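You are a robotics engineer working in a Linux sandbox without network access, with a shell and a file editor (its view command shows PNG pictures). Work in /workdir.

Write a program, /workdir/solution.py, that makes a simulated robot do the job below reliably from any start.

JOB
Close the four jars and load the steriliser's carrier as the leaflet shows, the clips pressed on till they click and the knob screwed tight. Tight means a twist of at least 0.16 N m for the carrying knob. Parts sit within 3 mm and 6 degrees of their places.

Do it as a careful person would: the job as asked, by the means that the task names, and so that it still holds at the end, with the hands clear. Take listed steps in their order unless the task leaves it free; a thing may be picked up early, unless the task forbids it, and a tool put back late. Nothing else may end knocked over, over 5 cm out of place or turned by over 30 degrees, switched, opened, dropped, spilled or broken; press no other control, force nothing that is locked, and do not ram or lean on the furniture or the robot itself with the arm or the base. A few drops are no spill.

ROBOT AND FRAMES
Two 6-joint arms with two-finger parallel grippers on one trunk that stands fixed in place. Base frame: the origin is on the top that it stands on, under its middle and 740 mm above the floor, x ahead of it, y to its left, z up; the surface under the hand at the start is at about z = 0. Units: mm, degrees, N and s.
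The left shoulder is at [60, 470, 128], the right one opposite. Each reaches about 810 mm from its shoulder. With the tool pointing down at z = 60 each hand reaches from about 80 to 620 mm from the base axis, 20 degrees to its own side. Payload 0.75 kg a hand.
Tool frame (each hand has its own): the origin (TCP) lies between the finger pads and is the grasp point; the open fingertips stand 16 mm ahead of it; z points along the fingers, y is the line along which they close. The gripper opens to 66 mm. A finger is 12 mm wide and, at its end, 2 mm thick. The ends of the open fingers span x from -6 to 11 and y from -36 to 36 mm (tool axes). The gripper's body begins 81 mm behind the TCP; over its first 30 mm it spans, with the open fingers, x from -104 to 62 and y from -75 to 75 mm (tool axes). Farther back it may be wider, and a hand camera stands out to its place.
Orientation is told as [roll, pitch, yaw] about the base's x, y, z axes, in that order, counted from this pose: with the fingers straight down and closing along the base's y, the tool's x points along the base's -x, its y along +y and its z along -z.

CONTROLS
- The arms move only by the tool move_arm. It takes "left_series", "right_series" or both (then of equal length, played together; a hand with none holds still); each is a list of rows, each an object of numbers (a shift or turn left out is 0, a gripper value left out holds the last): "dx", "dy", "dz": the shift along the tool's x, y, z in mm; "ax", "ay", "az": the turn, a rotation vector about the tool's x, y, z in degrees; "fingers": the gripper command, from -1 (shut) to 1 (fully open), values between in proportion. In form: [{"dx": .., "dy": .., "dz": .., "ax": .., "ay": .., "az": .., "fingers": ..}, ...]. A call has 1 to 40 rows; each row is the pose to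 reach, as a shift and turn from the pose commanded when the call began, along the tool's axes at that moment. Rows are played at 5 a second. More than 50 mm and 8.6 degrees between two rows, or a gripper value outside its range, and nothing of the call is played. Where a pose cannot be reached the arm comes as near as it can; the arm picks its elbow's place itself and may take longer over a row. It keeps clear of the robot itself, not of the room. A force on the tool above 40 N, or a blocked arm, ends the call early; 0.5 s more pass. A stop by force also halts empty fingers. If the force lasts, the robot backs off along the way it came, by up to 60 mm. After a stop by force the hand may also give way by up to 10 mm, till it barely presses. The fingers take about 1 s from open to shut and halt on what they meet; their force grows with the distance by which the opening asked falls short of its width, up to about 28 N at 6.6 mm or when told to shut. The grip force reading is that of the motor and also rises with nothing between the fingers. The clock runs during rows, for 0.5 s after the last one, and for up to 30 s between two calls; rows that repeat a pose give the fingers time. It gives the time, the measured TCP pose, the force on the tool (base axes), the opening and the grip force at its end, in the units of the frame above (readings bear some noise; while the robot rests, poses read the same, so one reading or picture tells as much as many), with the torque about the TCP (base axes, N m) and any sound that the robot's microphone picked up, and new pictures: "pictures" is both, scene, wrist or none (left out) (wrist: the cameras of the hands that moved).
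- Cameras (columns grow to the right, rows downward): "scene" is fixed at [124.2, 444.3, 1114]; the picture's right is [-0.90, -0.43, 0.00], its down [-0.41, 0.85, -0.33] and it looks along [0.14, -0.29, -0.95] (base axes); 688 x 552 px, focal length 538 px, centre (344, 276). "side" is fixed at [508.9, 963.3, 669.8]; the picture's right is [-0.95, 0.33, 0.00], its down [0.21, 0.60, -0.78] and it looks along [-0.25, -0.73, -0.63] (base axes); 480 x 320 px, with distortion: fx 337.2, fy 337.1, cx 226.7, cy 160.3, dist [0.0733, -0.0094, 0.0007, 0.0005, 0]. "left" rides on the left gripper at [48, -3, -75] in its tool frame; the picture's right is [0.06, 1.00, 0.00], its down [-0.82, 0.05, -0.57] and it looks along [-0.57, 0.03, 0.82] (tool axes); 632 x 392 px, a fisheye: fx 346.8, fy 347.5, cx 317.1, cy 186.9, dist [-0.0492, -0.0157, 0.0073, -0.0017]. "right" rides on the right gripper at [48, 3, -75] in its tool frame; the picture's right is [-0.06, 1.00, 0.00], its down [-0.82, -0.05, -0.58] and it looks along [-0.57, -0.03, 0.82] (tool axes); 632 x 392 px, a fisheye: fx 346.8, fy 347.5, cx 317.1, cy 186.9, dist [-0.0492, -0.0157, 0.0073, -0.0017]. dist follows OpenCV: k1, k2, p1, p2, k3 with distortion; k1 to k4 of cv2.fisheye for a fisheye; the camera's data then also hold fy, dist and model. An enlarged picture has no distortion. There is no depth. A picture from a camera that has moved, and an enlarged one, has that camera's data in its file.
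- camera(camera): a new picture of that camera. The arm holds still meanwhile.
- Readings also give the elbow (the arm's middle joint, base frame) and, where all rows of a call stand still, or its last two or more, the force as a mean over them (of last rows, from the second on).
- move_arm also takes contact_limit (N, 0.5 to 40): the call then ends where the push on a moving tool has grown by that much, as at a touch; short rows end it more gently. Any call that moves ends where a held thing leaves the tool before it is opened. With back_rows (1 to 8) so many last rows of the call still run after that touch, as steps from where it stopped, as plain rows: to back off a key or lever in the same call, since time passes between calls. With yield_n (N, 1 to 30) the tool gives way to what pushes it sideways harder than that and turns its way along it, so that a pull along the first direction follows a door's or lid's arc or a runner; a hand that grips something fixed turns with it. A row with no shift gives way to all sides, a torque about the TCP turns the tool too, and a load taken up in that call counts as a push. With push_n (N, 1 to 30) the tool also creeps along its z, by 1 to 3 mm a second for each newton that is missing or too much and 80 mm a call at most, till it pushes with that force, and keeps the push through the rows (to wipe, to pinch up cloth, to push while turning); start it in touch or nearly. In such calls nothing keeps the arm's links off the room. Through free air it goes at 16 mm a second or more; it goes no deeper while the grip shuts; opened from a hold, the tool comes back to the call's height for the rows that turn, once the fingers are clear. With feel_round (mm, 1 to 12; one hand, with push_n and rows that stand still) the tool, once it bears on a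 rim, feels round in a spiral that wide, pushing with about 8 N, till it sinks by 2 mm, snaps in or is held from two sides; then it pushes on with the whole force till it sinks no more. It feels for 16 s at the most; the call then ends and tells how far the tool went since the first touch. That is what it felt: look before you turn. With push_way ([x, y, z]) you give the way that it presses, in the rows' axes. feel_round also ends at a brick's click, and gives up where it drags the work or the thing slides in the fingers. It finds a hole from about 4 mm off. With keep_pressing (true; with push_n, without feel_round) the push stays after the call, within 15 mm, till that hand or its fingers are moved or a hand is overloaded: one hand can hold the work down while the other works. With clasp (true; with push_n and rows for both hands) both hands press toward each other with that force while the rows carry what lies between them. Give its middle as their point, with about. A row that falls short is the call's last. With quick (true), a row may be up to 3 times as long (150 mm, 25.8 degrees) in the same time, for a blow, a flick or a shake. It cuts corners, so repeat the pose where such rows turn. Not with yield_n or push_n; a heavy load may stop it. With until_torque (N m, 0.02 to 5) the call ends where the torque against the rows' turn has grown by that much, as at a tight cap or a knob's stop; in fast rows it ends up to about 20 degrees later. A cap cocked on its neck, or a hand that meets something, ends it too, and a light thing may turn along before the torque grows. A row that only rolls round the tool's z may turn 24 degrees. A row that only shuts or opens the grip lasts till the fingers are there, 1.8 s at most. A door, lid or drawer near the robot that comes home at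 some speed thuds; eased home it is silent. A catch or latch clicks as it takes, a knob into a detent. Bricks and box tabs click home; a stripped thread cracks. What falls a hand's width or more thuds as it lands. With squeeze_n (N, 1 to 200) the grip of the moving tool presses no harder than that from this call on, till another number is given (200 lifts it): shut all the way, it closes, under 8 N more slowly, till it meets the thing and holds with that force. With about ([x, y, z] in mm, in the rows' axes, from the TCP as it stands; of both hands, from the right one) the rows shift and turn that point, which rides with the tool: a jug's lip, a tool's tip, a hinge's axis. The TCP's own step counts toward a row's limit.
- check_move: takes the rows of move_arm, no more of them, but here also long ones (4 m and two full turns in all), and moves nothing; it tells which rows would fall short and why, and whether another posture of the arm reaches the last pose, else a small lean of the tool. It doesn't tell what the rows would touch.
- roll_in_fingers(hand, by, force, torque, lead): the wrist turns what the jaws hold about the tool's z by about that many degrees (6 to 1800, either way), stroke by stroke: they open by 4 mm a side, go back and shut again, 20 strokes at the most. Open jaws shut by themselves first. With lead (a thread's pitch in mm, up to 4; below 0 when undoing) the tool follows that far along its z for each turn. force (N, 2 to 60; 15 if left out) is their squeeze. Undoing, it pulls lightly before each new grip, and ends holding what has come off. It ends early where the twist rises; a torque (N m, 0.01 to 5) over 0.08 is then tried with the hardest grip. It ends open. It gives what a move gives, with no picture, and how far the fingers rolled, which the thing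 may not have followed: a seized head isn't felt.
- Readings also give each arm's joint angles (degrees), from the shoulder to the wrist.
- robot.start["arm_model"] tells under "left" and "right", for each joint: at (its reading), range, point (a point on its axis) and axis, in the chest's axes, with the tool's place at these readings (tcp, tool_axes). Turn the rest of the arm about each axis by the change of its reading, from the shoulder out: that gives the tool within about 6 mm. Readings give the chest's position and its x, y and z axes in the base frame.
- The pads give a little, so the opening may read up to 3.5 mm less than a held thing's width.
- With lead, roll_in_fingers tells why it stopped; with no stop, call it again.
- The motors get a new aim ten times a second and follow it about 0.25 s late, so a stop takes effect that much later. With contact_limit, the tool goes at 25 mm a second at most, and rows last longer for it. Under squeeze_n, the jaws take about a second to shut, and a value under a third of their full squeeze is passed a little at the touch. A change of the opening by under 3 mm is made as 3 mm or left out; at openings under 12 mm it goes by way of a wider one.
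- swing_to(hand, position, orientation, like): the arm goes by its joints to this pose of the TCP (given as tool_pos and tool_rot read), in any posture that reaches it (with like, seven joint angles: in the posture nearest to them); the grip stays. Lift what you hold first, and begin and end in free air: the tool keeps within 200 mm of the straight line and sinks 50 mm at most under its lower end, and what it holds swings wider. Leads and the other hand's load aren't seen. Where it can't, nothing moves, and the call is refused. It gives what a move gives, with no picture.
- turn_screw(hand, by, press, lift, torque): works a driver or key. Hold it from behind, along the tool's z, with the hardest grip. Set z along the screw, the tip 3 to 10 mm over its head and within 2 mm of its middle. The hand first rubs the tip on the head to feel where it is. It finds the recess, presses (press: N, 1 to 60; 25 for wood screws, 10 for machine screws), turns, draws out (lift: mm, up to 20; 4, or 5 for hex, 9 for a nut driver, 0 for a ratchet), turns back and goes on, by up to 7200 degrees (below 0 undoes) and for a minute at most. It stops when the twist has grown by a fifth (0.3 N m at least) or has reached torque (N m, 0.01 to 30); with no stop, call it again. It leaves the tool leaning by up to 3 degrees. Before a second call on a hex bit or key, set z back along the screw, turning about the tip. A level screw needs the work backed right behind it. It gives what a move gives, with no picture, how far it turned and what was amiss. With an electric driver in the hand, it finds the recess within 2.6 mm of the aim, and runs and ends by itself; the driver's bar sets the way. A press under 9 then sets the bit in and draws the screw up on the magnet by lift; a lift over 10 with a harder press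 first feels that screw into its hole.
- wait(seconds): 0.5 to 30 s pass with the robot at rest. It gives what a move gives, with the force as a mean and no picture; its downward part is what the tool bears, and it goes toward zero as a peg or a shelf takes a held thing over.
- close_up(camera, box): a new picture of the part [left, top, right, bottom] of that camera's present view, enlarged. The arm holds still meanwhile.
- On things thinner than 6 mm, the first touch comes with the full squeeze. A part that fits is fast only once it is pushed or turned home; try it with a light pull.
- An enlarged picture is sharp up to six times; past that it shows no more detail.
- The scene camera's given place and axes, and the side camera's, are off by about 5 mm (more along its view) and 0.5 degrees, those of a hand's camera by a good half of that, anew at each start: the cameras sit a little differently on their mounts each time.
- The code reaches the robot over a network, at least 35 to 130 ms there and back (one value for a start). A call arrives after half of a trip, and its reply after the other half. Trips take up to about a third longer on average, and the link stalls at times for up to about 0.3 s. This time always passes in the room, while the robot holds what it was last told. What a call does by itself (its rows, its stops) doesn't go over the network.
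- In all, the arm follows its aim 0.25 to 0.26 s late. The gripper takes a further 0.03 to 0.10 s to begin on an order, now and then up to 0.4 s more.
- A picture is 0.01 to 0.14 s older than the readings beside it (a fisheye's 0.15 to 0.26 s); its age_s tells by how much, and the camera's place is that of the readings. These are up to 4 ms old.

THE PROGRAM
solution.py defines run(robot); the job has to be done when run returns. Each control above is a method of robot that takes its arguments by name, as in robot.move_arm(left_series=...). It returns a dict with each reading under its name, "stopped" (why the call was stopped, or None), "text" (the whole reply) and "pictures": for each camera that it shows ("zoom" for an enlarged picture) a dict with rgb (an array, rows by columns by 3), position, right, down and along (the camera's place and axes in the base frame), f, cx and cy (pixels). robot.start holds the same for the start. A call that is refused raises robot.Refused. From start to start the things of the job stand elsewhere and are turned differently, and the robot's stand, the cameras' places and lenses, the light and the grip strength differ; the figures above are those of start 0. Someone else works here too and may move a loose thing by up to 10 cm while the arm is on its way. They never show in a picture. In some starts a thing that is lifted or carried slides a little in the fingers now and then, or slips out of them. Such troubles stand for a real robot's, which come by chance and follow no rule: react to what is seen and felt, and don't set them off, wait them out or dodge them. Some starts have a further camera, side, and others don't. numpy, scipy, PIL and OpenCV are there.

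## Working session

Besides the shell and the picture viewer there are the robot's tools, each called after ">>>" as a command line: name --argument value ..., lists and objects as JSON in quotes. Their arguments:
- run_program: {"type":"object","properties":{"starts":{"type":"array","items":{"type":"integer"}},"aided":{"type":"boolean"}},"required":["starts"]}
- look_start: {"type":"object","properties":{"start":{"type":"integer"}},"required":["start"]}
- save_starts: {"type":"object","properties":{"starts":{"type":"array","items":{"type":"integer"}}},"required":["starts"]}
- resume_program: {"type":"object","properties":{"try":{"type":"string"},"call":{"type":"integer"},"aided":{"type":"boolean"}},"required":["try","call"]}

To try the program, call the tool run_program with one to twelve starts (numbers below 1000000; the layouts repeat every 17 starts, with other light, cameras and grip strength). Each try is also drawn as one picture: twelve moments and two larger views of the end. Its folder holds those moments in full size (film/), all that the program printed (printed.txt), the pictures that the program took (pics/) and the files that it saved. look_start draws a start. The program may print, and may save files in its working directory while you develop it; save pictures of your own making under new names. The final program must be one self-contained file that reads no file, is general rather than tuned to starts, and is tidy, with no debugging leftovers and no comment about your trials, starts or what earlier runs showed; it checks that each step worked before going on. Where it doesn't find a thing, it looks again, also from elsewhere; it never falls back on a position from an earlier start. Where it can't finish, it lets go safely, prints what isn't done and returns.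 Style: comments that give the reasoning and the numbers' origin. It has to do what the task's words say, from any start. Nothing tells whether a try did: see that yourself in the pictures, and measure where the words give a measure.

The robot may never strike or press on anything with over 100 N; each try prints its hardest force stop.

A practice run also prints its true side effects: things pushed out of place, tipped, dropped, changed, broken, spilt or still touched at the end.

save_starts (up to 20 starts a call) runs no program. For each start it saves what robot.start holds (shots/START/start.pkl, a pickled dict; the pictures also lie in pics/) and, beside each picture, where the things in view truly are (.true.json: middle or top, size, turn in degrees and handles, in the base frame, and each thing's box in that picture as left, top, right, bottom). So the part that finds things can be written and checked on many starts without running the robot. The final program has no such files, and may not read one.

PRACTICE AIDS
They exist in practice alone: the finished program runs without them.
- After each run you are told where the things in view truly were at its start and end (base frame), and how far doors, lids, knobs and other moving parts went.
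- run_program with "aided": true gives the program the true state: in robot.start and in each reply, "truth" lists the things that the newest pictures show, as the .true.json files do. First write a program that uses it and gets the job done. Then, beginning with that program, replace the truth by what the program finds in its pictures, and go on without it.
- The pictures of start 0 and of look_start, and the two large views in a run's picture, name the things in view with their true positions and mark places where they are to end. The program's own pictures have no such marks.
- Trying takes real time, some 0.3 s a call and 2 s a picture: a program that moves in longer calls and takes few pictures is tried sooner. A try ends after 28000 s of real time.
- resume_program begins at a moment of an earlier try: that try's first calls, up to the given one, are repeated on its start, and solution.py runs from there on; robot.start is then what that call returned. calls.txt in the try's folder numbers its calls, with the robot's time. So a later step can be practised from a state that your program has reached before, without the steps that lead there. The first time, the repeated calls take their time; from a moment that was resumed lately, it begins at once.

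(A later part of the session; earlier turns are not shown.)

>>> run_program --starts '[256,258,259,261,262,263,264,265,266,267,268,269]' --aided true

```text
start 256: the program ran to its end; ended at 1624 s after 1047 calls; force stops 0; side effects: none; picture: runs/040_start256/film.png
truly, at the start (base frame, mm): jar carrier middle [189.0, 20.0, 74.0], turned 168.0 degrees; cherry jar middle [491.0, 249.0, 41.0], turned 135.0 degrees; rubber seal middle [246.0, -193.0, 18.0], turned 180.0 degrees; glass lid middle [432.0, 152.0, 9.0], turned 85.0 degrees; bean jar middle [441.0, 21.0, 41.0], turned -140.0 degrees; rubber seal middle [245.0, -277.0, 18.0], turned 180.0 degrees; glass lid middle [45.0, 261.0, 9.0], turned -31.0 degrees; mirabelle jar middle [262.0, 522.0, 41.0], turned -23.0 degrees; rubber seal middle [245.0, -361.0, 18.0], turned 180.0 degrees; glass lid middle [184.0, 273.0, 9.0], turned 97.0 degrees; damson jar middle [480.0, 412.0, 41.0], turned 40.0 degrees; rubber seal middle [245.0, -445.0, 18.0], turned 180.0 degrees; glass lid middle [347.0, 313.0, 9.0], turned -41.0 degrees; preserving thermometer middle [568.0, -118.0, 98.0], turned -87.0 degrees; spring clip middle [77.0, -177.0, 7.0], turned -4.0 degrees; spring clip middle [453.0, -485.0, 7.0], turned 175.0 degrees
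truly, at the end (base frame, mm): jar carrier middle [189.0, 20.0, 74.0], turned 168.0 degrees; cherry jar middle [225.0, -34.0, 53.0], turned 90.0 degrees; rubber seal middle [156.0, 71.0, 92.0], turned -59.0 degrees; glass lid middle [132.0, -16.0, 95.0], turned 29.0 degrees; bean jar middle [132.0, -16.0, 53.0], turned -98.0 degrees; rubber seal middle [228.0, -38.0, 92.0], turned -57.0 degrees; glass lid middle [225.0, -35.0, 95.0], turned -12.0 degrees; mirabelle jar middle [244.0, 56.0, 53.0], turned -162.0 degrees; rubber seal middle [239.0, 53.0, 92.0], turned -147.0 degrees; glass lid middle [154.0, 75.0, 95.0], turned 83.0 degrees; damson jar middle [153.0, 75.0, 53.0], turned -30.0 degrees; rubber seal middle [127.0, -18.0, 92.0], turned -145.0 degrees; glass lid middle [244.0, 55.0, 95.0], turned -127.0 degrees; preserving thermometer middle [170.0, -65.0, 104.0], turned 76.0 degrees; spring clip middle [225.0, -34.0, 99.0], turned -12.0 degrees; spring clip middle [153.0, 75.0, 99.0], turned 167.0 degrees
The jars are closed and the carrier is loaded.

start 258: the program ran to its end; ended at 1765 s after 1098 calls; force stops 0; side effects: none; picture: runs/040_start258/film.png
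truly, at the start (base frame, mm): jar carrier middle [347.0, 91.0, 74.0], turned -88.0 degrees; cherry jar middle [232.0, 567.0, 41.0], turned 160.0 degrees; rubber seal middle [232.0, -103.0, 18.0], turned 170.0 degrees; glass lid middle [458.0, 374.0, 9.0], turned -13.0 degrees; bean jar middle [138.0, 280.0, 41.0], turned 84.0 degrees; rubber seal middle [218.0, -186.0, 18.0], turned 170.0 degrees; glass lid middle [432.0, 288.0, 9.0], turned -95.0 degrees; mirabelle jar middle [365.0, 589.0, 41.0], turned 24.0 degrees; rubber seal middle [203.0, -269.0, 18.0], turned 170.0 degrees; glass lid middle [309.0, 258.0, 9.0], turned 96.0 degrees; damson jar middle [410.0, 491.0, 41.0], turned 161.0 degrees; rubber seal middle [189.0, -352.0, 18.0], turned 170.0 degrees; glass lid middle [239.0, 391.0, 9.0], turned -2.0 degrees; preserving thermometer middle [491.0, -96.0, 98.0], turned -92.0 degrees; spring clip middle [192.0, 0.0, 7.0], turned -108.0 degrees; spring clip middle [618.0, 0.0, 7.0], turned -87.0 degrees
truly, at the end (base frame, mm): jar carrier middle [347.0, 91.0, 74.0], turned -88.0 degrees; cherry jar middle [393.0, 139.0, 53.0], turned 23.0 degrees; rubber seal middle [397.0, 143.0, 92.0], turned 46.0 degrees; glass lid middle [304.0, 42.0, 95.0], turned -84.0 degrees; bean jar middle [396.0, 45.0, 53.0], turned 95.0 degrees; rubber seal middle [307.0, 46.0, 92.0], turned 46.0 degrees; glass lid middle [394.0, 139.0, 95.0], turned -64.0 degrees; mirabelle jar middle [300.0, 136.0, 53.0], turned -46.0 degrees; rubber seal middle [400.0, 42.0, 92.0], turned -43.0 degrees; glass lid middle [300.0, 135.0, 95.0], turned 68.0 degrees; damson jar middle [303.0, 42.0, 53.0], turned 55.0 degrees; rubber seal middle [305.0, 132.0, 92.0], turned -42.0 degrees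; glass lid middle [396.0, 44.0, 95.0], turned -30.0 degrees; preserving thermometer middle [435.0, 95.0, 104.0], turned -1.0 degrees; spring clip middle [303.0, 42.0, 99.0], turned 91.0 degrees; spring clip middle [393.0, 139.0, 99.0], turned -88.0 degrees
The jars are closed and the carrier is loaded.

start 259: the program ran to its end; ended at 966 s after 518 calls; force stops 0; side effects: none; picture: runs/040_start259/film.png
truly, at the start (base frame, mm): jar carrier middle [372.0, 97.0, 74.0], turned -96.0 degrees; cherry jar middle [141.0, 320.0, 41.0], turned -96.0 degrees; rubber seal middle [301.0, -118.0, 18.0], turned -179.0 degrees; glass lid middle [186.0, 31.0, 9.0], turned -58.0 degrees; bean jar middle [453.0, 310.0, 41.0], turned -170.0 degrees; rubber seal middle [302.0, -202.0, 18.0], turned -179.0 degrees; glass lid middle [326.0, 317.0, 9.0], turned -81.0 degrees; mirabelle jar middle [471.0, 407.0, 41.0], turned 145.0 degrees; rubber seal middle [303.0, -286.0, 18.0], turned -179.0 degrees; glass lid middle [222.0, 476.0, 9.0], turned -133.0 degrees; damson jar middle [642.0, -10.0, 41.0], turned -17.0 degrees; rubber seal middle [304.0, -370.0, 18.0], turned -179.0 degrees; glass lid middle [350.0, 433.0, 9.0], turned -136.0 degrees; preserving thermometer middle [610.0, -116.0, 98.0], turned -108.0 degrees; spring clip middle [203.0, -296.0, 7.0], turned 111.0 degrees; spring clip middle [493.0, -152.0, 7.0], turned 17.0 degrees
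truly, at the end (base frame, mm): jar carrier middle [372.0, 97.0, 74.0], turned -96.0 degrees; cherry jar middle [423.0, 138.0, 53.0], turned -44.0 degrees; rubber seal middle [301.0, -118.0, 18.0], turned -179.0 degrees; glass lid middle [186.0, 31.0, 9.0], turned -58.0 degrees; bean jar middle [414.0, 45.0, 53.0], turned 133.0 degrees; rubber seal middle [302.0, -202.0, 18.0], turned -179.0 degrees; glass lid middle [326.0, 317.0, 9.0], turned -81.0 degrees; mirabelle jar middle [331.0, 147.0, 53.0], turned -126.0 degrees; rubber seal middle [303.0, -286.0, 18.0], turned -179.0 degrees; glass lid middle [222.0, 476.0, 9.0], turned -133.0 degrees; damson jar middle [679.0, -44.0, 41.0], turned -14.0 degrees; rubber seal middle [304.0, -370.0, 18.0], turned -179.0 degrees; glass lid middle [350.0, 433.0, 9.0], turned -136.0 degrees; preserving thermometer middle [610.0, -116.0, 98.0], turned -108.0 degrees; spring clip middle [203.0, -296.0, 7.0], turned 111.0 degrees; spring clip middle [493.0, -152.0, 7.0], turned 17.0 degrees
Trouble: the left arm was stopped: stopped in row 6 (left hand): the held thing left the tool; the commanded pose is now the measured one
Trouble: the mirabelle jar is not where it was
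Trouble: the damson jar lies otherwise than was planned for
Trouble: the damson jar cannot be brought to its place from where it seems to be
Trouble: the damson jar cannot be brought to its place from where it seems to be
Trouble: the damson jar cannot be brought to its place from where it seems to be
Trouble: the damson jar cannot be brought to its place from where it seems to be
Gave up: no damson jar is to be found
Not done: damson jar not in place (1); seal not in place (4); lid not in place (4); clip not in place (4); knob not in place (1); thermometer not in place (1); knob not tight

start 261: the program ran to its end; ended at 1764 s after 1121 calls; force stops 0; side effects: none; picture: runs/040_start261/film.png
truly, at the start (base frame, mm): jar carrier middle [345.0, 53.0, 74.0], turned -91.0 degrees; cherry jar middle [299.0, 354.0, 41.0], turned -152.0 degrees; rubber seal middle [213.0, -152.0, 18.0], turned 179.0 degrees; glass lid middle [371.0, 255.0, 9.0], turned -108.0 degrees; bean jar middle [549.0, 51.0, 41.0], turned -37.0 degrees; rubber seal middle [211.0, -236.0, 18.0], turned 179.0 degrees; glass lid middle [57.0, 232.0, 9.0], turned 67.0 degrees; mirabelle jar middle [440.0, 542.0, 41.0], turned 118.0 degrees; rubber seal middle [209.0, -320.0, 18.0], turned 179.0 degrees; glass lid middle [397.0, 444.0, 9.0], turned 46.0 degrees; damson jar middle [174.0, 166.0, 41.0], turned 165.0 degrees; rubber seal middle [207.0, -404.0, 18.0], turned 179.0 degrees; glass lid middle [303.0, 503.0, 9.0], turned -166.0 degrees; preserving thermometer middle [591.0, -75.0, 98.0], turned -104.0 degrees; spring clip middle [165.0, -36.0, 7.0], turned 128.0 degrees; spring clip middle [378.0, -176.0, 7.0], turned 5.0 degrees
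truly, at the end (base frame, mm): jar carrier middle [345.0, 53.0, 74.0], turned -91.0 degrees; cherry jar middle [393.0, 98.0, 53.0], turned -116.0 degrees; rubber seal middle [398.0, 100.0, 92.0], turned 43.0 degrees; glass lid middle [298.0, 6.0, 95.0], turned -169.0 degrees; bean jar middle [391.0, 6.0, 53.0], turned -15.0 degrees; rubber seal middle [302.0, 97.0, 92.0], turned -46.0 degrees; glass lid middle [391.0, 6.0, 95.0], turned -17.0 degrees; mirabelle jar middle [299.0, 100.0, 53.0], turned 59.0 degrees; rubber seal middle [395.0, 1.0, 92.0], turned -47.0 degrees; glass lid middle [394.0, 97.0, 95.0], turned 44.0 degrees; damson jar middle [298.0, 7.0, 53.0], turned 40.0 degrees; rubber seal middle [301.0, 10.0, 92.0], turned 43.0 degrees; glass lid middle [298.0, 100.0, 95.0], turned 127.0 degrees; preserving thermometer middle [434.0, 51.0, 104.0], turned -30.0 degrees; spring clip middle [393.0, 98.0, 99.0], turned 88.0 degrees; spring clip middle [391.0, 6.0, 99.0], turned 88.0 degrees
Trouble: the left arm was stopped: stopped in row 11 (left hand): the held thing left the tool; the commanded pose is now the measured one
Trouble: the damson jar is not where it was
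The jars are closed and the carrier is loaded.

start 262: the program ran to its end; ended at 1119 s after 531 calls; force stops 0; side effects: none; picture: runs/040_start262/film.png
truly, at the start (base frame, mm): jar carrier middle [410.0, 13.0, 74.0], turned -92.0 degrees; cherry jar middle [451.0, 220.0, 41.0], turned -63.0 degrees; rubber seal middle [272.0, -196.0, 18.0], turned 180.0 degrees; glass lid middle [345.0, 289.0, 9.0], turned -140.0 degrees; bean jar middle [441.0, 322.0, 41.0], turned -76.0 degrees; rubber seal middle [272.0, -280.0, 18.0], turned 180.0 degrees; glass lid middle [187.0, 123.0, 9.0], turned -138.0 degrees; mirabelle jar middle [465.0, 499.0, 41.0], turned -134.0 degrees; rubber seal middle [271.0, -364.0, 18.0], turned 180.0 degrees; glass lid middle [207.0, 214.0, 9.0], turned 3.0 degrees; damson jar middle [594.0, 17.0, 41.0], turned 108.0 degrees; rubber seal middle [270.0, -448.0, 18.0], turned 180.0 degrees; glass lid middle [340.0, 182.0, 9.0], turned 79.0 degrees; preserving thermometer middle [618.0, -138.0, 98.0], turned -91.0 degrees; spring clip middle [698.0, -325.0, 7.0], turned -66.0 degrees; spring clip middle [179.0, 20.0, 7.0], turned -126.0 degrees
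truly, at the end (base frame, mm): jar carrier middle [410.0, 13.0, 74.0], turned -92.0 degrees; cherry jar middle [458.0, 59.0, 53.0], turned -154.0 degrees; rubber seal middle [272.0, -196.0, 18.0], turned 180.0 degrees; glass lid middle [345.0, 289.0, 9.0], turned -140.0 degrees; bean jar middle [455.0, -36.0, 53.0], turned 100.0 degrees; rubber seal middle [272.0, -280.0, 18.0], turned 180.0 degrees; glass lid middle [187.0, 123.0, 9.0], turned -138.0 degrees; mirabelle jar middle [365.0, 61.0, 53.0], turned 164.0 degrees; rubber seal middle [271.0, -364.0, 18.0], turned 180.0 degrees; glass lid middle [207.0, 214.0, 9.0], turned 3.0 degrees; damson jar middle [362.0, -32.0, 53.0], turned 141.0 degrees; rubber seal middle [270.0, -448.0, 18.0], turned 180.0 degrees; glass lid middle [340.0, 182.0, 9.0], turned 79.0 degrees; preserving thermometer middle [618.0, -138.0, 98.0], turned -91.0 degrees; spring clip middle [698.0, -325.0, 7.0], turned -66.0 degrees; spring clip middle [179.0, 20.0, 7.0], turned -126.0 degrees
Trouble: the damson jar is not where it was
Gave up: no damson jar is to be found
Not done: damson jar not in place (1); seal not in place (4); lid not in place (4); clip not in place (4); knob not in place (1); thermometer not in place (1); knob not tight

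start 263: the program ran to its end; ended at 1809 s after 1142 calls; force stops 0; side effects: none; picture: runs/040_start263/film.png
truly, at the start (base frame, mm): jar carrier middle [383.0, 57.0, 74.0], turned -91.0 degrees; cherry jar middle [469.0, 520.0, 41.0], turned -86.0 degrees; rubber seal middle [276.0, -128.0, 18.0], turned -175.0 degrees; glass lid middle [412.0, 399.0, 9.0], turned -86.0 degrees; bean jar middle [423.0, 282.0, 41.0], turned 55.0 degrees; rubber seal middle [284.0, -211.0, 18.0], turned -175.0 degrees; glass lid middle [518.0, 291.0, 9.0], turned 82.0 degrees; mirabelle jar middle [449.0, 602.0, 41.0], turned 95.0 degrees; rubber seal middle [292.0, -295.0, 18.0], turned -175.0 degrees; glass lid middle [200.0, 119.0, 9.0], turned 47.0 degrees; damson jar middle [206.0, 286.0, 41.0], turned -2.0 degrees; rubber seal middle [300.0, -379.0, 18.0], turned -175.0 degrees; glass lid middle [317.0, 529.0, 9.0], turned 64.0 degrees; preserving thermometer middle [554.0, -121.0, 98.0], turned -90.0 degrees; spring clip middle [433.0, -124.0, 7.0], turned 35.0 degrees; spring clip middle [154.0, -23.0, 7.0], turned -81.0 degrees
truly, at the end (base frame, mm): jar carrier middle [382.0, 57.0, 74.0], turned -91.0 degrees; cherry jar middle [430.0, 102.0, 53.0], turned -75.0 degrees; rubber seal middle [341.0, 100.0, 92.0], turned -46.0 degrees; glass lid middle [431.0, 102.0, 95.0], turned -68.0 degrees; bean jar middle [429.0, 11.0, 53.0], turned -29.0 degrees; rubber seal middle [340.0, 14.0, 92.0], turned 44.0 degrees; glass lid middle [338.0, 104.0, 95.0], turned 51.0 degrees; mirabelle jar middle [337.0, 104.0, 53.0], turned 33.0 degrees; rubber seal middle [432.0, 8.0, 92.0], turned -45.0 degrees; glass lid middle [336.0, 9.0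, 95.0], turned 13.0 degrees; damson jar middle [336.0, 10.0, 53.0], turned -61.0 degrees; rubber seal middle [434.0, 106.0, 92.0], turned 44.0 degrees; glass lid middle [429.0, 12.0, 95.0], turned -101.0 degrees; preserving thermometer middle [471.0, 56.0, 104.0], turned -1.0 degrees; spring clip middle [336.0, 10.0, 99.0], turned 88.0 degrees; spring clip middle [337.0, 104.0, 99.0], turned 89.0 degrees
Trouble: the mirabelle jar is not where it was
The jars are closed and the carrier is loaded.

start 264: the program ran to its end; ended at 1816 s after 1136 calls; force stops 0; side effects: none; picture: runs/040_start264/film.png
truly, at the start (base frame, mm): jar carrier middle [390.0, 50.0, 74.0], turned -90.0 degrees; cherry jar middle [424.0, 514.0, 41.0], turned -162.0 degrees; rubber seal middle [197.0, -14.0, 18.0], turned 176.0 degrees; glass lid middle [312.0, 224.0, 9.0], turned -161.0 degrees; bean jar middle [148.0, 192.0, 41.0], turned -8.0 degrees; rubber seal middle [191.0, -97.0, 18.0], turned 176.0 degrees; glass lid middle [514.0, 219.0, 9.0], turned -99.0 degrees; mirabelle jar middle [518.0, 326.0, 41.0], turned 26.0 degrees; rubber seal middle [185.0, -181.0, 18.0], turned 176.0 degrees; glass lid middle [206.0, 99.0, 9.0], turned -119.0 degrees; damson jar middle [361.0, 337.0, 41.0], turned -62.0 degrees; rubber seal middle [180.0, -265.0, 18.0], turned 176.0 degrees; glass lid middle [526.0, 462.0, 9.0], turned 52.0 degrees; preserving thermometer middle [555.0, -122.0, 98.0], turned -101.0 degrees; spring clip middle [618.0, 49.0, 7.0], turned -179.0 degrees; spring clip middle [644.0, -17.0, 7.0], turned 5.0 degrees
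truly, at the end (base frame, mm): jar carrier middle [390.0, 50.0, 74.0], turned -90.0 degrees; cherry jar middle [437.0, 96.0, 53.0], turned 91.0 degrees; rubber seal middle [441.0, 100.0, 92.0], turned 45.0 degrees; glass lid middle [345.0, 4.0, 95.0], turned 155.0 degrees; bean jar middle [435.0, 3.0, 53.0], turned -154.0 degrees; rubber seal middle [347.0, 94.0, 92.0], turned -45.0 degrees; glass lid middle [344.0, 97.0, 95.0], turned -128.0 degrees; mirabelle jar middle [343.0, 97.0, 53.0], turned -18.0 degrees; rubber seal middle [348.0, 8.0, 92.0], turned 44.0 degrees; glass lid middle [436.0, 3.0, 95.0], turned -118.0 degrees; damson jar middle [344.0, 4.0, 53.0], turned -137.0 degrees; rubber seal middle [439.0, -2.0, 92.0], turned -45.0 degrees; glass lid middle [438.0, 96.0, 95.0], turned 52.0 degrees; preserving thermometer middle [478.0, 50.0, 104.0], turned -98.0 degrees; spring clip middle [437.0, 96.0, 99.0], turned 90.0 degrees; spring clip middle [343.0, 97.0, 99.0], turned 89.0 degrees
The jars are closed and the carrier is loaded.

start 265: the program ran to its end; ended at 1780 s after 1138 calls; force stops 0; side effects: none; picture: runs/040_start265/film.png
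truly, at the start (base frame, mm): jar carrier middle [340.0, 0.0, 74.0], turned -90.0 degrees; cherry jar middle [364.0, 403.0, 41.0], turned 56.0 degrees; rubber seal middle [243.0, -190.0, 18.0], turned 179.0 degrees; glass lid middle [162.0, 120.0, 9.0], turned 128.0 degrees; bean jar middle [141.0, 217.0, 41.0], turned 41.0 degrees; rubber seal middle [241.0, -274.0, 18.0], turned 179.0 degrees; glass lid middle [308.0, 555.0, 9.0], turned 176.0 degrees; mirabelle jar middle [479.0, 512.0, 41.0], turned 149.0 degrees; rubber seal middle [239.0, -358.0, 18.0], turned 179.0 degrees; glass lid middle [415.0, 209.0, 9.0], turned -156.0 degrees; damson jar middle [514.0, -40.0, 41.0], turned -107.0 degrees; rubber seal middle [236.0, -442.0, 18.0], turned 179.0 degrees; glass lid middle [162.0, 340.0, 9.0], turned 170.0 degrees; preserving thermometer middle [357.0, -196.0, 98.0], turned -106.0 degrees; spring clip middle [87.0, -129.0, 7.0], turned 161.0 degrees; spring clip middle [410.0, -313.0, 7.0], turned -117.0 degrees
truly, at the end (base frame, mm): jar carrier middle [333.0, 63.0, 74.0], turned -90.0 degrees; cherry jar middle [379.0, 109.0, 53.0], turned 83.0 degrees; rubber seal middle [290.0, 106.0, 92.0], turned -45.0 degrees; glass lid middle [287.0, 108.0, 95.0], turned 143.0 degrees; bean jar middle [378.0, 16.0, 53.0], turned 95.0 degrees; rubber seal middle [381.0, 12.0, 92.0], turned -45.0 degrees; glass lid middle [288.0, 16.0, 95.0], turned 71.0 degrees; mirabelle jar middle [287.0, 109.0, 53.0], turned 82.0 degrees; rubber seal middle [383.0, 111.0, 92.0], turned 44.0 degrees; glass lid middle [380.0, 108.0, 95.0], turned -80.0 degrees; damson jar middle [287.0, 17.0, 53.0], turned -63.0 degrees; rubber seal middle [291.0, 20.0, 92.0], turned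 44.0 degrees; glass lid middle [378.0, 15.0, 95.0], turned 19.0 degrees; preserving thermometer middle [421.0, 62.0, 104.0], turned 29.0 degrees; spring clip middle [378.0, 16.0, 99.0], turned -90.0 degrees; spring clip middle [287.0, 17.0, 99.0], turned 90.0 degrees
Trouble: the left camera's views of the carrier do not agree
Trouble: the left hand has met something
The jars are closed and the carrier is loaded.

start 266: the program ran to its end; ended at 1753 s after 1080 calls; force stops 0; side effects: none; picture: runs/040_start266/film.png
truly, at the start (base frame, mm): jar carrier middle [390.0, -50.0, 74.0], turned -90.0 degrees; cherry jar middle [285.0, 204.0, 41.0], turned 57.0 degrees; rubber seal middle [195.0, -242.0, 18.0], turned -169.0 degrees; glass lid middle [187.0, -109.0, 9.0], turned 163.0 degrees; bean jar middle [325.0, 102.0, 41.0], turned -92.0 degrees; rubber seal middle [211.0, -325.0, 18.0], turned -169.0 degrees; glass lid middle [351.0, 435.0, 9.0], turned -137.0 degrees; mirabelle jar middle [207.0, 348.0, 41.0], turned -136.0 degrees; rubber seal middle [227.0, -407.0, 18.0], turned -169.0 degrees; glass lid middle [428.0, 152.0, 9.0], turned -131.0 degrees; damson jar middle [447.0, 255.0, 41.0], turned 152.0 degrees; rubber seal middle [243.0, -490.0, 18.0], turned -169.0 degrees; glass lid middle [159.0, 45.0, 9.0], turned 54.0 degrees; preserving thermometer middle [581.0, -211.0, 98.0], turned -120.0 degrees; spring clip middle [627.0, -89.0, 7.0], turned 13.0 degrees; spring clip middle [615.0, -320.0, 7.0], turned -162.0 degrees
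truly, at the end (base frame, mm): jar carrier middle [390.0, -50.0, 74.0], turned -90.0 degrees; cherry jar middle [438.0, -4.0, 53.0], turned -158.0 degrees; rubber seal middle [442.0, -100.0, 92.0], turned -44.0 degrees; glass lid middle [438.0, -97.0, 95.0], turned 90.0 degrees; bean jar middle [437.0, -97.0, 53.0], turned -14.0 degrees; rubber seal middle [348.0, -94.0, 92.0], turned 44.0 degrees; glass lid middle [438.0, -4.0, 95.0], turned -32.0 degrees; mirabelle jar middle [344.0, -2.0, 53.0], turned -136.0 degrees; rubber seal middle [442.0, 0.0, 92.0], turned 45.0 degrees; glass lid middle [344.0, -2.0, 95.0], turned -98.0 degrees; damson jar middle [344.0, -98.0, 53.0], turned 34.0 degrees; rubber seal middle [348.0, -6.0, 92.0], turned -45.0 degrees; glass lid middle [345.0, -98.0, 95.0], turned 24.0 degrees; preserving thermometer middle [478.0, -50.0, 104.0], turned 0.0 degrees; spring clip middle [437.0, -97.0, 99.0], turned -90.0 degrees; spring clip middle [344.0, -98.0, 99.0], turned 90.0 degrees
Trouble: the bean jar is not where it was
The jars are closed and the carrier is loaded.

start 267: the program ran to its end; ended at 1899 s after 1171 calls; force stops 0; side effects: none; picture: runs/040_start267/film.png
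truly, at the start (base frame, mm): jar carrier middle [343.0, 39.0, 74.0], turned -1.0 degrees; cherry jar middle [442.0, 546.0, 41.0], turned 7.0 degrees; rubber seal middle [280.0, -140.0, 18.0], turned -179.0 degrees; glass lid middle [543.0, -72.0, 9.0], turned -2.0 degrees; bean jar middle [461.0, 317.0, 41.0], turned -91.0 degrees; rubber seal middle [281.0, -223.0, 18.0], turned -179.0 degrees; glass lid middle [120.0, 300.0, 9.0], turned 149.0 degrees; mirabelle jar middle [536.0, 223.0, 41.0], turned -59.0 degrees; rubber seal middle [283.0, -307.0, 18.0], turned -179.0 degrees; glass lid middle [403.0, 220.0, 9.0], turned 28.0 degrees; damson jar middle [322.0, 330.0, 41.0], turned 22.0 degrees; rubber seal middle [284.0, -391.0, 18.0], turned -179.0 degrees; glass lid middle [267.0, 499.0, 9.0], turned -9.0 degrees; preserving thermometer middle [533.0, -165.0, 98.0], turned -88.0 degrees; spring clip middle [615.0, 8.0, 7.0], turned 164.0 degrees; spring clip middle [113.0, -121.0, 7.0], turned -75.0 degrees
truly, at the end (base frame, mm): jar carrier middle [278.0, 111.0, 74.0], turned -1.0 degrees; cherry jar middle [233.0, 158.0, 53.0], turned -69.0 degrees; rubber seal middle [331.0, 161.0, 92.0], turned 45.0 degrees; glass lid middle [323.0, 63.0, 95.0], turned 85.0 degrees; bean jar middle [327.0, 157.0, 53.0], turned -179.0 degrees; rubber seal middle [321.0, 67.0, 92.0], turned 134.0 degrees; glass lid middle [327.0, 157.0, 95.0], turned 133.0 degrees; mirabelle jar middle [231.0, 65.0, 53.0], turned -135.0 degrees; rubber seal middle [235.0, 69.0, 92.0], turned 43.0 degrees; glass lid middle [232.0, 64.0, 95.0], turned 55.0 degrees; damson jar middle [324.0, 63.0, 53.0], turned -12.0 degrees; rubber seal middle [229.0, 161.0, 92.0], turned 134.0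 degrees; glass lid middle [233.0, 157.0, 95.0], turned -70.0 degrees; preserving thermometer middle [280.0, 199.0, 104.0], turned -16.0 degrees; spring clip middle [233.0, 158.0, 99.0], turned -1.0 degrees; spring clip middle [231.0, 65.0, 99.0], turned 178.0 degrees
Trouble: the left camera's views of the carrier do not agree
The jars are closed and the carrier is loaded.

start 268: the program ran to its end; ended at 1844 s after 1163 calls; force stops 0; side effects: none; picture: runs/040_start268/film.png
truly, at the start (base frame, mm): jar carrier middle [390.0, 50.0, 74.0], turned -90.0 degrees; cherry jar middle [442.0, 525.0, 41.0], turned -126.0 degrees; rubber seal middle [271.0, -117.0, 18.0], turned -177.0 degrees; glass lid middle [428.0, 320.0, 9.0], turned 131.0 degrees; bean jar middle [428.0, 223.0, 41.0], turned -35.0 degrees; rubber seal middle [274.0, -201.0, 18.0], turned -177.0 degrees; glass lid middle [202.0, 509.0, 9.0], turned -125.0 degrees; mirabelle jar middle [128.0, 240.0, 41.0], turned 91.0 degrees; rubber seal middle [278.0, -285.0, 18.0], turned -177.0 degrees; glass lid middle [301.0, 302.0, 9.0], turned 179.0 degrees; damson jar middle [426.0, 415.0, 41.0], turned -84.0 degrees; rubber seal middle [282.0, -369.0, 18.0], turned -177.0 degrees; glass lid middle [222.0, 198.0, 9.0], turned 167.0 degrees; preserving thermometer middle [396.0, -172.0, 98.0], turned -99.0 degrees; spring clip middle [650.0, -128.0, 7.0], turned -135.0 degrees; spring clip middle [600.0, 12.0, 7.0], turned -116.0 degrees
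truly, at the end (base frame, mm): jar carrier middle [390.0, 50.0, 74.0], turned -90.0 degrees; cherry jar middle [436.0, 98.0, 53.0], turned -114.0 degrees; rubber seal middle [440.0, 101.0, 92.0], turned 44.0 degrees; glass lid middle [344.0, 97.0, 95.0], turned 102.0 degrees; bean jar middle [436.0, 3.0, 53.0], turned 160.0 degrees; rubber seal middle [347.0, 7.0, 92.0], turned 46.0 degrees; glass lid middle [436.0, 2.0, 95.0], turned -5.0 degrees; mirabelle jar middle [343.0, 98.0, 53.0], turned 71.0 degrees; rubber seal middle [440.0, -2.0, 92.0], turned -45.0 degrees; glass lid middle [344.0, 2.0, 95.0], turned 121.0 degrees; damson jar middle [344.0, 2.0, 53.0], turned -175.0 degrees; rubber seal middle [348.0, 94.0, 92.0], turned -45.0 degrees; glass lid middle [437.0, 98.0, 95.0], turned -135.0 degrees; preserving thermometer middle [478.0, 50.0, 104.0], turned -142.0 degrees; spring clip middle [343.0, 98.0, 99.0], turned 89.0 degrees; spring clip middle [436.0, 98.0, 99.0], turned 89.0 degrees
Trouble: the mirabelle jar is not where it was
The jars are closed and the carrier is loaded.

start 269: the program ran to its end; ended at 1685 s after 1081 calls; force stops 0; side effects: none; picture: runs/040_start269/film.png
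truly, at the start (base frame, mm): jar carrier middle [327.0, -4.0, 74.0], turned -93.0 degrees; cherry jar middle [54.0, 149.0, 41.0], turned 1.0 degrees; rubber seal middle [240.0, -174.0, 18.0], turned 180.0 degrees; glass lid middle [433.0, 244.0, 9.0], turned -58.0 degrees; bean jar middle [344.0, 197.0, 41.0], turned -10.0 degrees; rubber seal middle [240.0, -258.0, 18.0], turned 180.0 degrees; glass lid middle [269.0, 406.0, 9.0], turned -175.0 degrees; mirabelle jar middle [467.0, 469.0, 41.0], turned -119.0 degrees; rubber seal middle [240.0, -342.0, 18.0], turned 180.0 degrees; glass lid middle [83.0, 331.0, 9.0], turned -11.0 degrees; damson jar middle [316.0, 320.0, 41.0], turned 19.0 degrees; rubber seal middle [240.0, -426.0, 18.0], turned 180.0 degrees; glass lid middle [255.0, 199.0, 9.0], turned -150.0 degrees; preserving thermometer middle [347.0, -281.0, 98.0], turned -86.0 degrees; spring clip middle [597.0, -32.0, 7.0], turned 7.0 degrees; spring clip middle [73.0, -163.0, 7.0], turned -157.0 degrees
truly, at the end (base frame, mm): jar carrier middle [327.0, -4.0, 74.0], turned -93.0 degrees; cherry jar middle [376.0, 40.0, 53.0], turned -31.0 degrees; rubber seal middle [281.0, -45.0, 92.0], turned 43.0 degrees; glass lid middle [283.0, 45.0, 95.0], turned -91.0 degrees; bean jar middle [372.0, -53.0, 53.0], turned -162.0 degrees; rubber seal middle [376.0, -56.0, 92.0], turned -48.0 degrees; glass lid middle [278.0, -50.0, 95.0], turned -147.0 degrees; mirabelle jar middle [282.0, 46.0, 53.0], turned -180.0 degrees; rubber seal middle [287.0, 42.0, 92.0], turned -49.0 degrees; glass lid middle [372.0, -53.0, 95.0], turned -149.0 degrees; damson jar middle [278.0, -49.0, 53.0], turned -134.0 degrees; rubber seal middle [380.0, 43.0, 92.0], turned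 43.0 degrees; glass lid middle [376.0, 40.0, 95.0], turned 163.0 degrees; preserving thermometer middle [415.0, -8.0, 104.0], turned -41.0 degrees; spring clip middle [372.0, -53.0, 99.0], turned -93.0 degrees; spring clip middle [282.0, 46.0, 99.0], turned 88.0 degrees
The jars are closed and the carrier is loaded.
```

```bash
cd /workdir; ls; wc -l src/*; ls runs | tail -15
```

```text
dev
mk.sh
mont.py
pics
runs
shots
solution.py
src
start0
   121 src/a_geometry.py
   103 src/b_camera.py
   346 src/c_arm.py
   147 src/d_room.py
   223 src/e_edges.py
   102 src/f_shapes.py
   240 src/g_find.py
   381 src/h_bench.py
   238 src/i_plan.py
   391 src/j_hands.py
   461 src/k_job.py
  2753 total
039_start255
039_start257
039_start260
040_start256
040_start258
040_start259
040_start261
040_start262
040_start263
040_start264
040_start265
040_start266
040_start267
040_start268
040_start269
```

```bash
cd /workdir; cat runs/040_start262/out.txt | cut -c1-220 | head -150
```

```text
[22] scene carrier [408.76  16.91  -3.92   0.04   0.14 -92.13] 0.922235491103227
[22]   found leaflet ['[672. 308. 130.] 0.39/0.99']
[22]   found stand ['[ 617. -135.   23.] 0.81/0.77']
[22]   found seal ['[ 270. -276.   17.] 0.74/0.96', '[ 268. -445.   17.] 0.75/0.95', '[ 269. -361.   17.] 0.73/0.95', '[ 271. -192.   17.] 0.74/0.94']
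[22]   found rack ['[ 275. -319.    2.] 0.24/0.96']
[22]   found cherry jar ['[451. 223.  39.] 0.73/0.66']
[22]   found bean jar ['[443. 326.  39.] 0.70/0.67']
[22]   found mirabelle jar ['[467. 504.  39.] 0.77/0.61']
[22]   found damson jar ['[617.  17.  39.] 0.44/0.22']
[22]   found lid ['[187. 128.   9.] 0.68/0.92', '[207. 219.   9.] 0.64/0.91', '[345. 294.   9.] 0.70/0.84', '[340. 186.   9.] 0.73/0.78']
[22]   found knob ['[ 496. -150.   17.] 0.96/0.88']
[22]   found thermometer ['[ 617. -135.   98.] 0.98/0.96']
[22]   found clip ['[183.  20.   7.] 0.42/0.79', '[ 702. -320.    7.] 0.41/0.77', '[ 392. -216.    7.] 0.41/0.75', '[ 536. -443.    7.] 0.42/0.74']
[22] missing ['damson jar']
[53] cal left 0.92 0.91
[53] cal miss [0.07]
[53] cal left 0.87 0.91
[53] cal miss [0.29 0.27]
[53] cal left 0.91 0.84
[53] cal miss [0.7  0.37 0.51]
[53] cal left 0.87 0.94
[53] cal miss [0.66 0.39 0.65 0.54]
[53] cal left 0.88 0.96
[53] cal miss [0.81 0.64 0.81 0.81 0.85]
[53] cal left 0.88 0.94
[53] cal miss [0.77 0.9  0.98 0.82 0.94 1.27]
[53] cal left 0.87 0.95
[53] cal miss [0.76 1.28 0.92 1.43 1.06 1.31 1.03]
[53] cal left 0.87 0.96
[53] cal miss [0.63 1.78 1.1  1.16 1.2  1.18 1.01 0.98]
[53] cal left 0.88 0.96
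[53] cal miss [1.35 1.47 1.35 0.68 1.1  1.21 2.52 1.07 2.87]
[53] cal left 0.92 0.91
[53] cal left 0.87 0.91
[53] cal left 0.91 0.84
[53] cal left 0.87 0.94
[53] cal left 0.88 0.96
[53] cal left 0.88 0.94
[53] cal left 0.87 0.95
[53] cal left 0.86 0.96
[53] cal left 0.88 0.96
[53] cal miss [1.35 1.47 1.35 0.68 1.1  1.22 2.52 1.07 2.87]
[88] cal right 0.52 0.93
[88] cal right 0.9 0.94
[88] cal miss [0.09]
[88] cal right 0.91 0.93
[88] cal miss [0.41 0.55]
[88] cal right 0.88 0.98
[88] cal miss [0.42 0.42 0.41]
[88] cal right 0.91 0.95
[88] cal miss [0.77 0.7  0.6  0.84]
[88] cal right 0.89 0.98
[88] cal miss [0.9  0.92 0.92 1.24 0.95]
[88] cal right 0.91 0.95
[88] cal miss [1.01 0.88 0.85 1.61 0.79 0.97]
[88] cal right 0.87 0.98
[88] cal miss [1.14 0.94 0.88 1.56 0.81 1.11 0.94]
[88] cal right 0.9 0.98
[88] cal miss [0.98 0.97 0.93 1.66 0.82 1.09 1.   0.91]
[88] cal right 0.89 0.95
[88] cal right 0.9 0.94
[88] cal right 0.91 0.93
[88] cal right 0.88 0.98
[88] cal right 0.91 0.95
[88] cal right 0.89 0.98
[88] cal right 0.91 0.95
[88] cal right 0.87 0.98
[88] cal right 0.9 0.98
[88] cal miss [0.86 0.93 1.13 1.01 1.63 1.   1.11 0.97 0.94]
[92] look_around [617.44  16.5   38.5 ] ['damson jar']
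[95]   found damson jar ['[593.  19.  39.] 0.44/0.66']
[95] carrier [408.76  16.91   0.    -0.    -0.   -92.13]
[95] leaflet [597.06 299.05   0.    -0.01  -0.02   6.55]
[95] stand [ 617.16 -134.7     0.      0.09    0.03   -0.98]
[95] seal [ 275.1  -276.46   16.      0.07   -0.11  179.18]
[95] seal [ 273.27 -444.67   16.      0.03   -0.2   179.25]
[95] seal [ 274.16 -360.54   16.      0.02   -0.17  179.3 ]
[95] seal [ 276.04 -192.43   16.      0.06   -0.15  179.21]
[95] rack [ 274.67 -319.12    0.      0.52   -0.06   -0.53]
[95] cherry jar [451.29 223.21   0.     0.04  -0.1    0.27]
[95] bean jar [443.2  325.59   0.    -0.38  -0.07   2.38]
[95] mirabelle jar [466.79 503.51   0.    -0.22   0.08  -1.52]
[95] lid [187.01 127.64   0.    -0.01  -0.05  -0.1 ]
[95] lid [206.88 218.66   0.     0.05  -0.06   0.8 ]
[95] lid [344.99 293.74   0.     0.01  -0.02   0.93]
[95] lid [339.67 185.81   0.     0.02  -0.05   0.88]
[95] knob [ 496.08 -150.48    0.     -0.01   -0.     -1.65]
[95] thermometer [ 616.81 -134.54    6.      0.09    0.14   -0.28]
[95] clip [173.6   27.31   7.    47.63 -95.55 -95.3 ]
[95] clip [ 691.79 -325.07    7.     79.03  -51.24  -51.27]
[95] clip [ 397.25 -206.23    7.     26.3   112.57  112.72]
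[95] clip [ 533.87 -435.27    7.      6.82 -124.2  -124.04]
[95] damson jar [593.21  18.71   0.    -0.14   0.01   9.01]
[95] plan [('left', 0, 0, [364.0, 65.0])] 1.07
[99] measure mirabelle jar moved [-0.84 -0.86  0.84  0.04 -0.07  1.52] score 0.80 seen 1.00
[102]   settle [ 0.94 -0.06  1.44]
[104]   settle [ 0.23 -0.32  0.63]
[106] measure mirabelle jar moved [ 0.03  0.16 -0.04  0.13  0.02 -0.55] score 0.81 seen 1.00
[107]   in 8 [ 0.38 -0.15  0.58]
[108]   in 0 [ 0.19 -0.2  -0.08]
[109] gripped 56.3 30.7 skew 0
[110]   lift [-1.41 -0.24 -3.61]
[112]   scores 0.69 0.72 
[112] in hand mirabelle jar [ 0.52 -0.23  0.12  0.26  1.08 -0.42] score 0.69 seen 0.76 open 56.3 slide [-1.25  0.08 -1.3   0.25  0.93 -0.42]
[115] measure carrier moved [-0.23 -0.09 -0.23  0.04  0.07 -0.04] score 0.86 seen 0.91
[118]   scores 0.72 0.71 
[118] in hand mirabelle jar [ 0.27  0.   -0.08  0.04  0.11 -0.01] score 0.72 seen 0.75 open 56.3 slide [-1.11  0.14 -1.38  0.3   1.04 -0.43]
[120]   settle [ 0.53 -0.76  1.25]
[122]   settle [ 0.33 -0.15  0.97]
[123]   down 7.8 [0.05 0.06 8.85] [1.7, -0.3, 2.3] None None
[124]   down -1.5 [ 0.83 -0.66  1.1 ] [2.2, -2.4, 4.6] None None
[129] measure mirabelle jar moved [-2.42  1.95  0.09  1.63  2.22  0.12] score 0.79 seen 1.00
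[129] LET GO mirabelle jar [-1.26 -1.59  1.04] 0.20693524725135148 2.5362533215617105
[129]    truth mirabelle jar [365.0, 61.0, 53.0] 164.0 0 [12.0, 93.0]
[129] PLACED mirabelle jar [-1.26 -1.59  1.04] 0.20693524725135148 2.5362533215617105 t 267.0
[129]    truth mirabelle jar [365.0, 61.0, 53.0] 164.0 0 [12.0, 93.0]
[129] plan [('left', 2, 10, [457.0, 62.0])] 1.14
[133] measure cherry jar moved [-0.24  0.25  0.7  -0.02  0.08 -1.31] score 0.84 seen 1.00
[136]   settle [ 0.11  0.16 -0.01]
[138] measure cherry jar moved [-0.41 -0.22  0.25 -0.08  0.05 -0.83] score 0.89 seen 1.00
[139]   in 8 [0.23 0.28 1.05]
[140]   in 0 [ 0.05 -0.61 -0.77]
[141] gripped 56.3 30.4 skew 0
[142]   lift [-1.12  0.2  -3.45]
[144]   scores 0.84 0.82 
[144] in hand cherry jar [-0.4   0.37 -0.01 -0.27 -0.29  0.32] score 0.84 seen 0.75 open 56.3 slide [-0.08 -0.03 -1.06 -0.27 -0.18  0.32]
[148] measure carrier moved [ 0.2   0.18 -0.29  0.08  0.01 -0.  ] score 0.87 seen 0.66
[151]   scores 0.78 0.82 
[151] in hand cherry jar [ 0.04  0.17 -0.03 -0.13 -0.    0.02] score 0.78 seen 0.75 open 56.3 slide [-0.03 -0.01 -1.09 -0.4  -0.18  0.34]
[153]   settle [-0.45 -0.46 -1.26]
[155]   settle [ 0.35  0.86 -0.55]
[157]   settle [ 0.24  0.4  -0.68]
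[158]   down 7.8 [ 0.8  -0.09 10.68] [14.0, -14.2, -1.6] None None
[159]   down -1.5 [0.84 0.25 1.67] [13.4, -12.9, -0.2] None None
[164] measure cherry jar moved [-0.03  0.   -0.8   0.21  0.18 -0.92] score 0.89 seen 1.00
[164] LET GO cherry jar [-0.26  0.8   0.64] -0.7254012713209539 0.10935335880470301
[164]    truth cherry jar [458.0, 59.0, 53.0] -154.0 0 [12.0, 93.0]
[164] PLACED cherry jar [-0.26  0.8   0.64] -0.7254012713209539 0.10935335880470301 t 309.0
[164]    truth cherry jar [458.0, 59.0, 53.0] -154.0 0 [12.0, 93.0]
[164] plan [('left', 3, 20, [454.0, -31.0])] 1.64
[168] measure bean jar moved [-1.34  0.27  0.59  0.37  0.14 -0.04] score 0.97 seen 1.00
[171]   settle [ 0.7  -0.07  2.4 ]
[173]   settle [0.17 0.86 1.08]
[175] measure bean jar moved [-0.18  0.01  0.24  0.02  0.02 -0.  ] score 0.97 seen 1.00
[176]   in 8 [ 0.14 -1.37  1.  ]
[177]   in 0 [-0.22 -0.16 -1.5 ]
[178] gripped 54.7 30.5 skew 0
[179]   lift [-0.33 -0.44 -1.78]
[181]   scores 0.97 0.96 
[181] in hand bean jar [ 0.15 -0.26 -0.14  0.02 -0.15  0.15] score 0.97 seen 0.75 open 54.7 slide [ 0.18 -0.17 -1.45  0.02  0.06  0.15]
```

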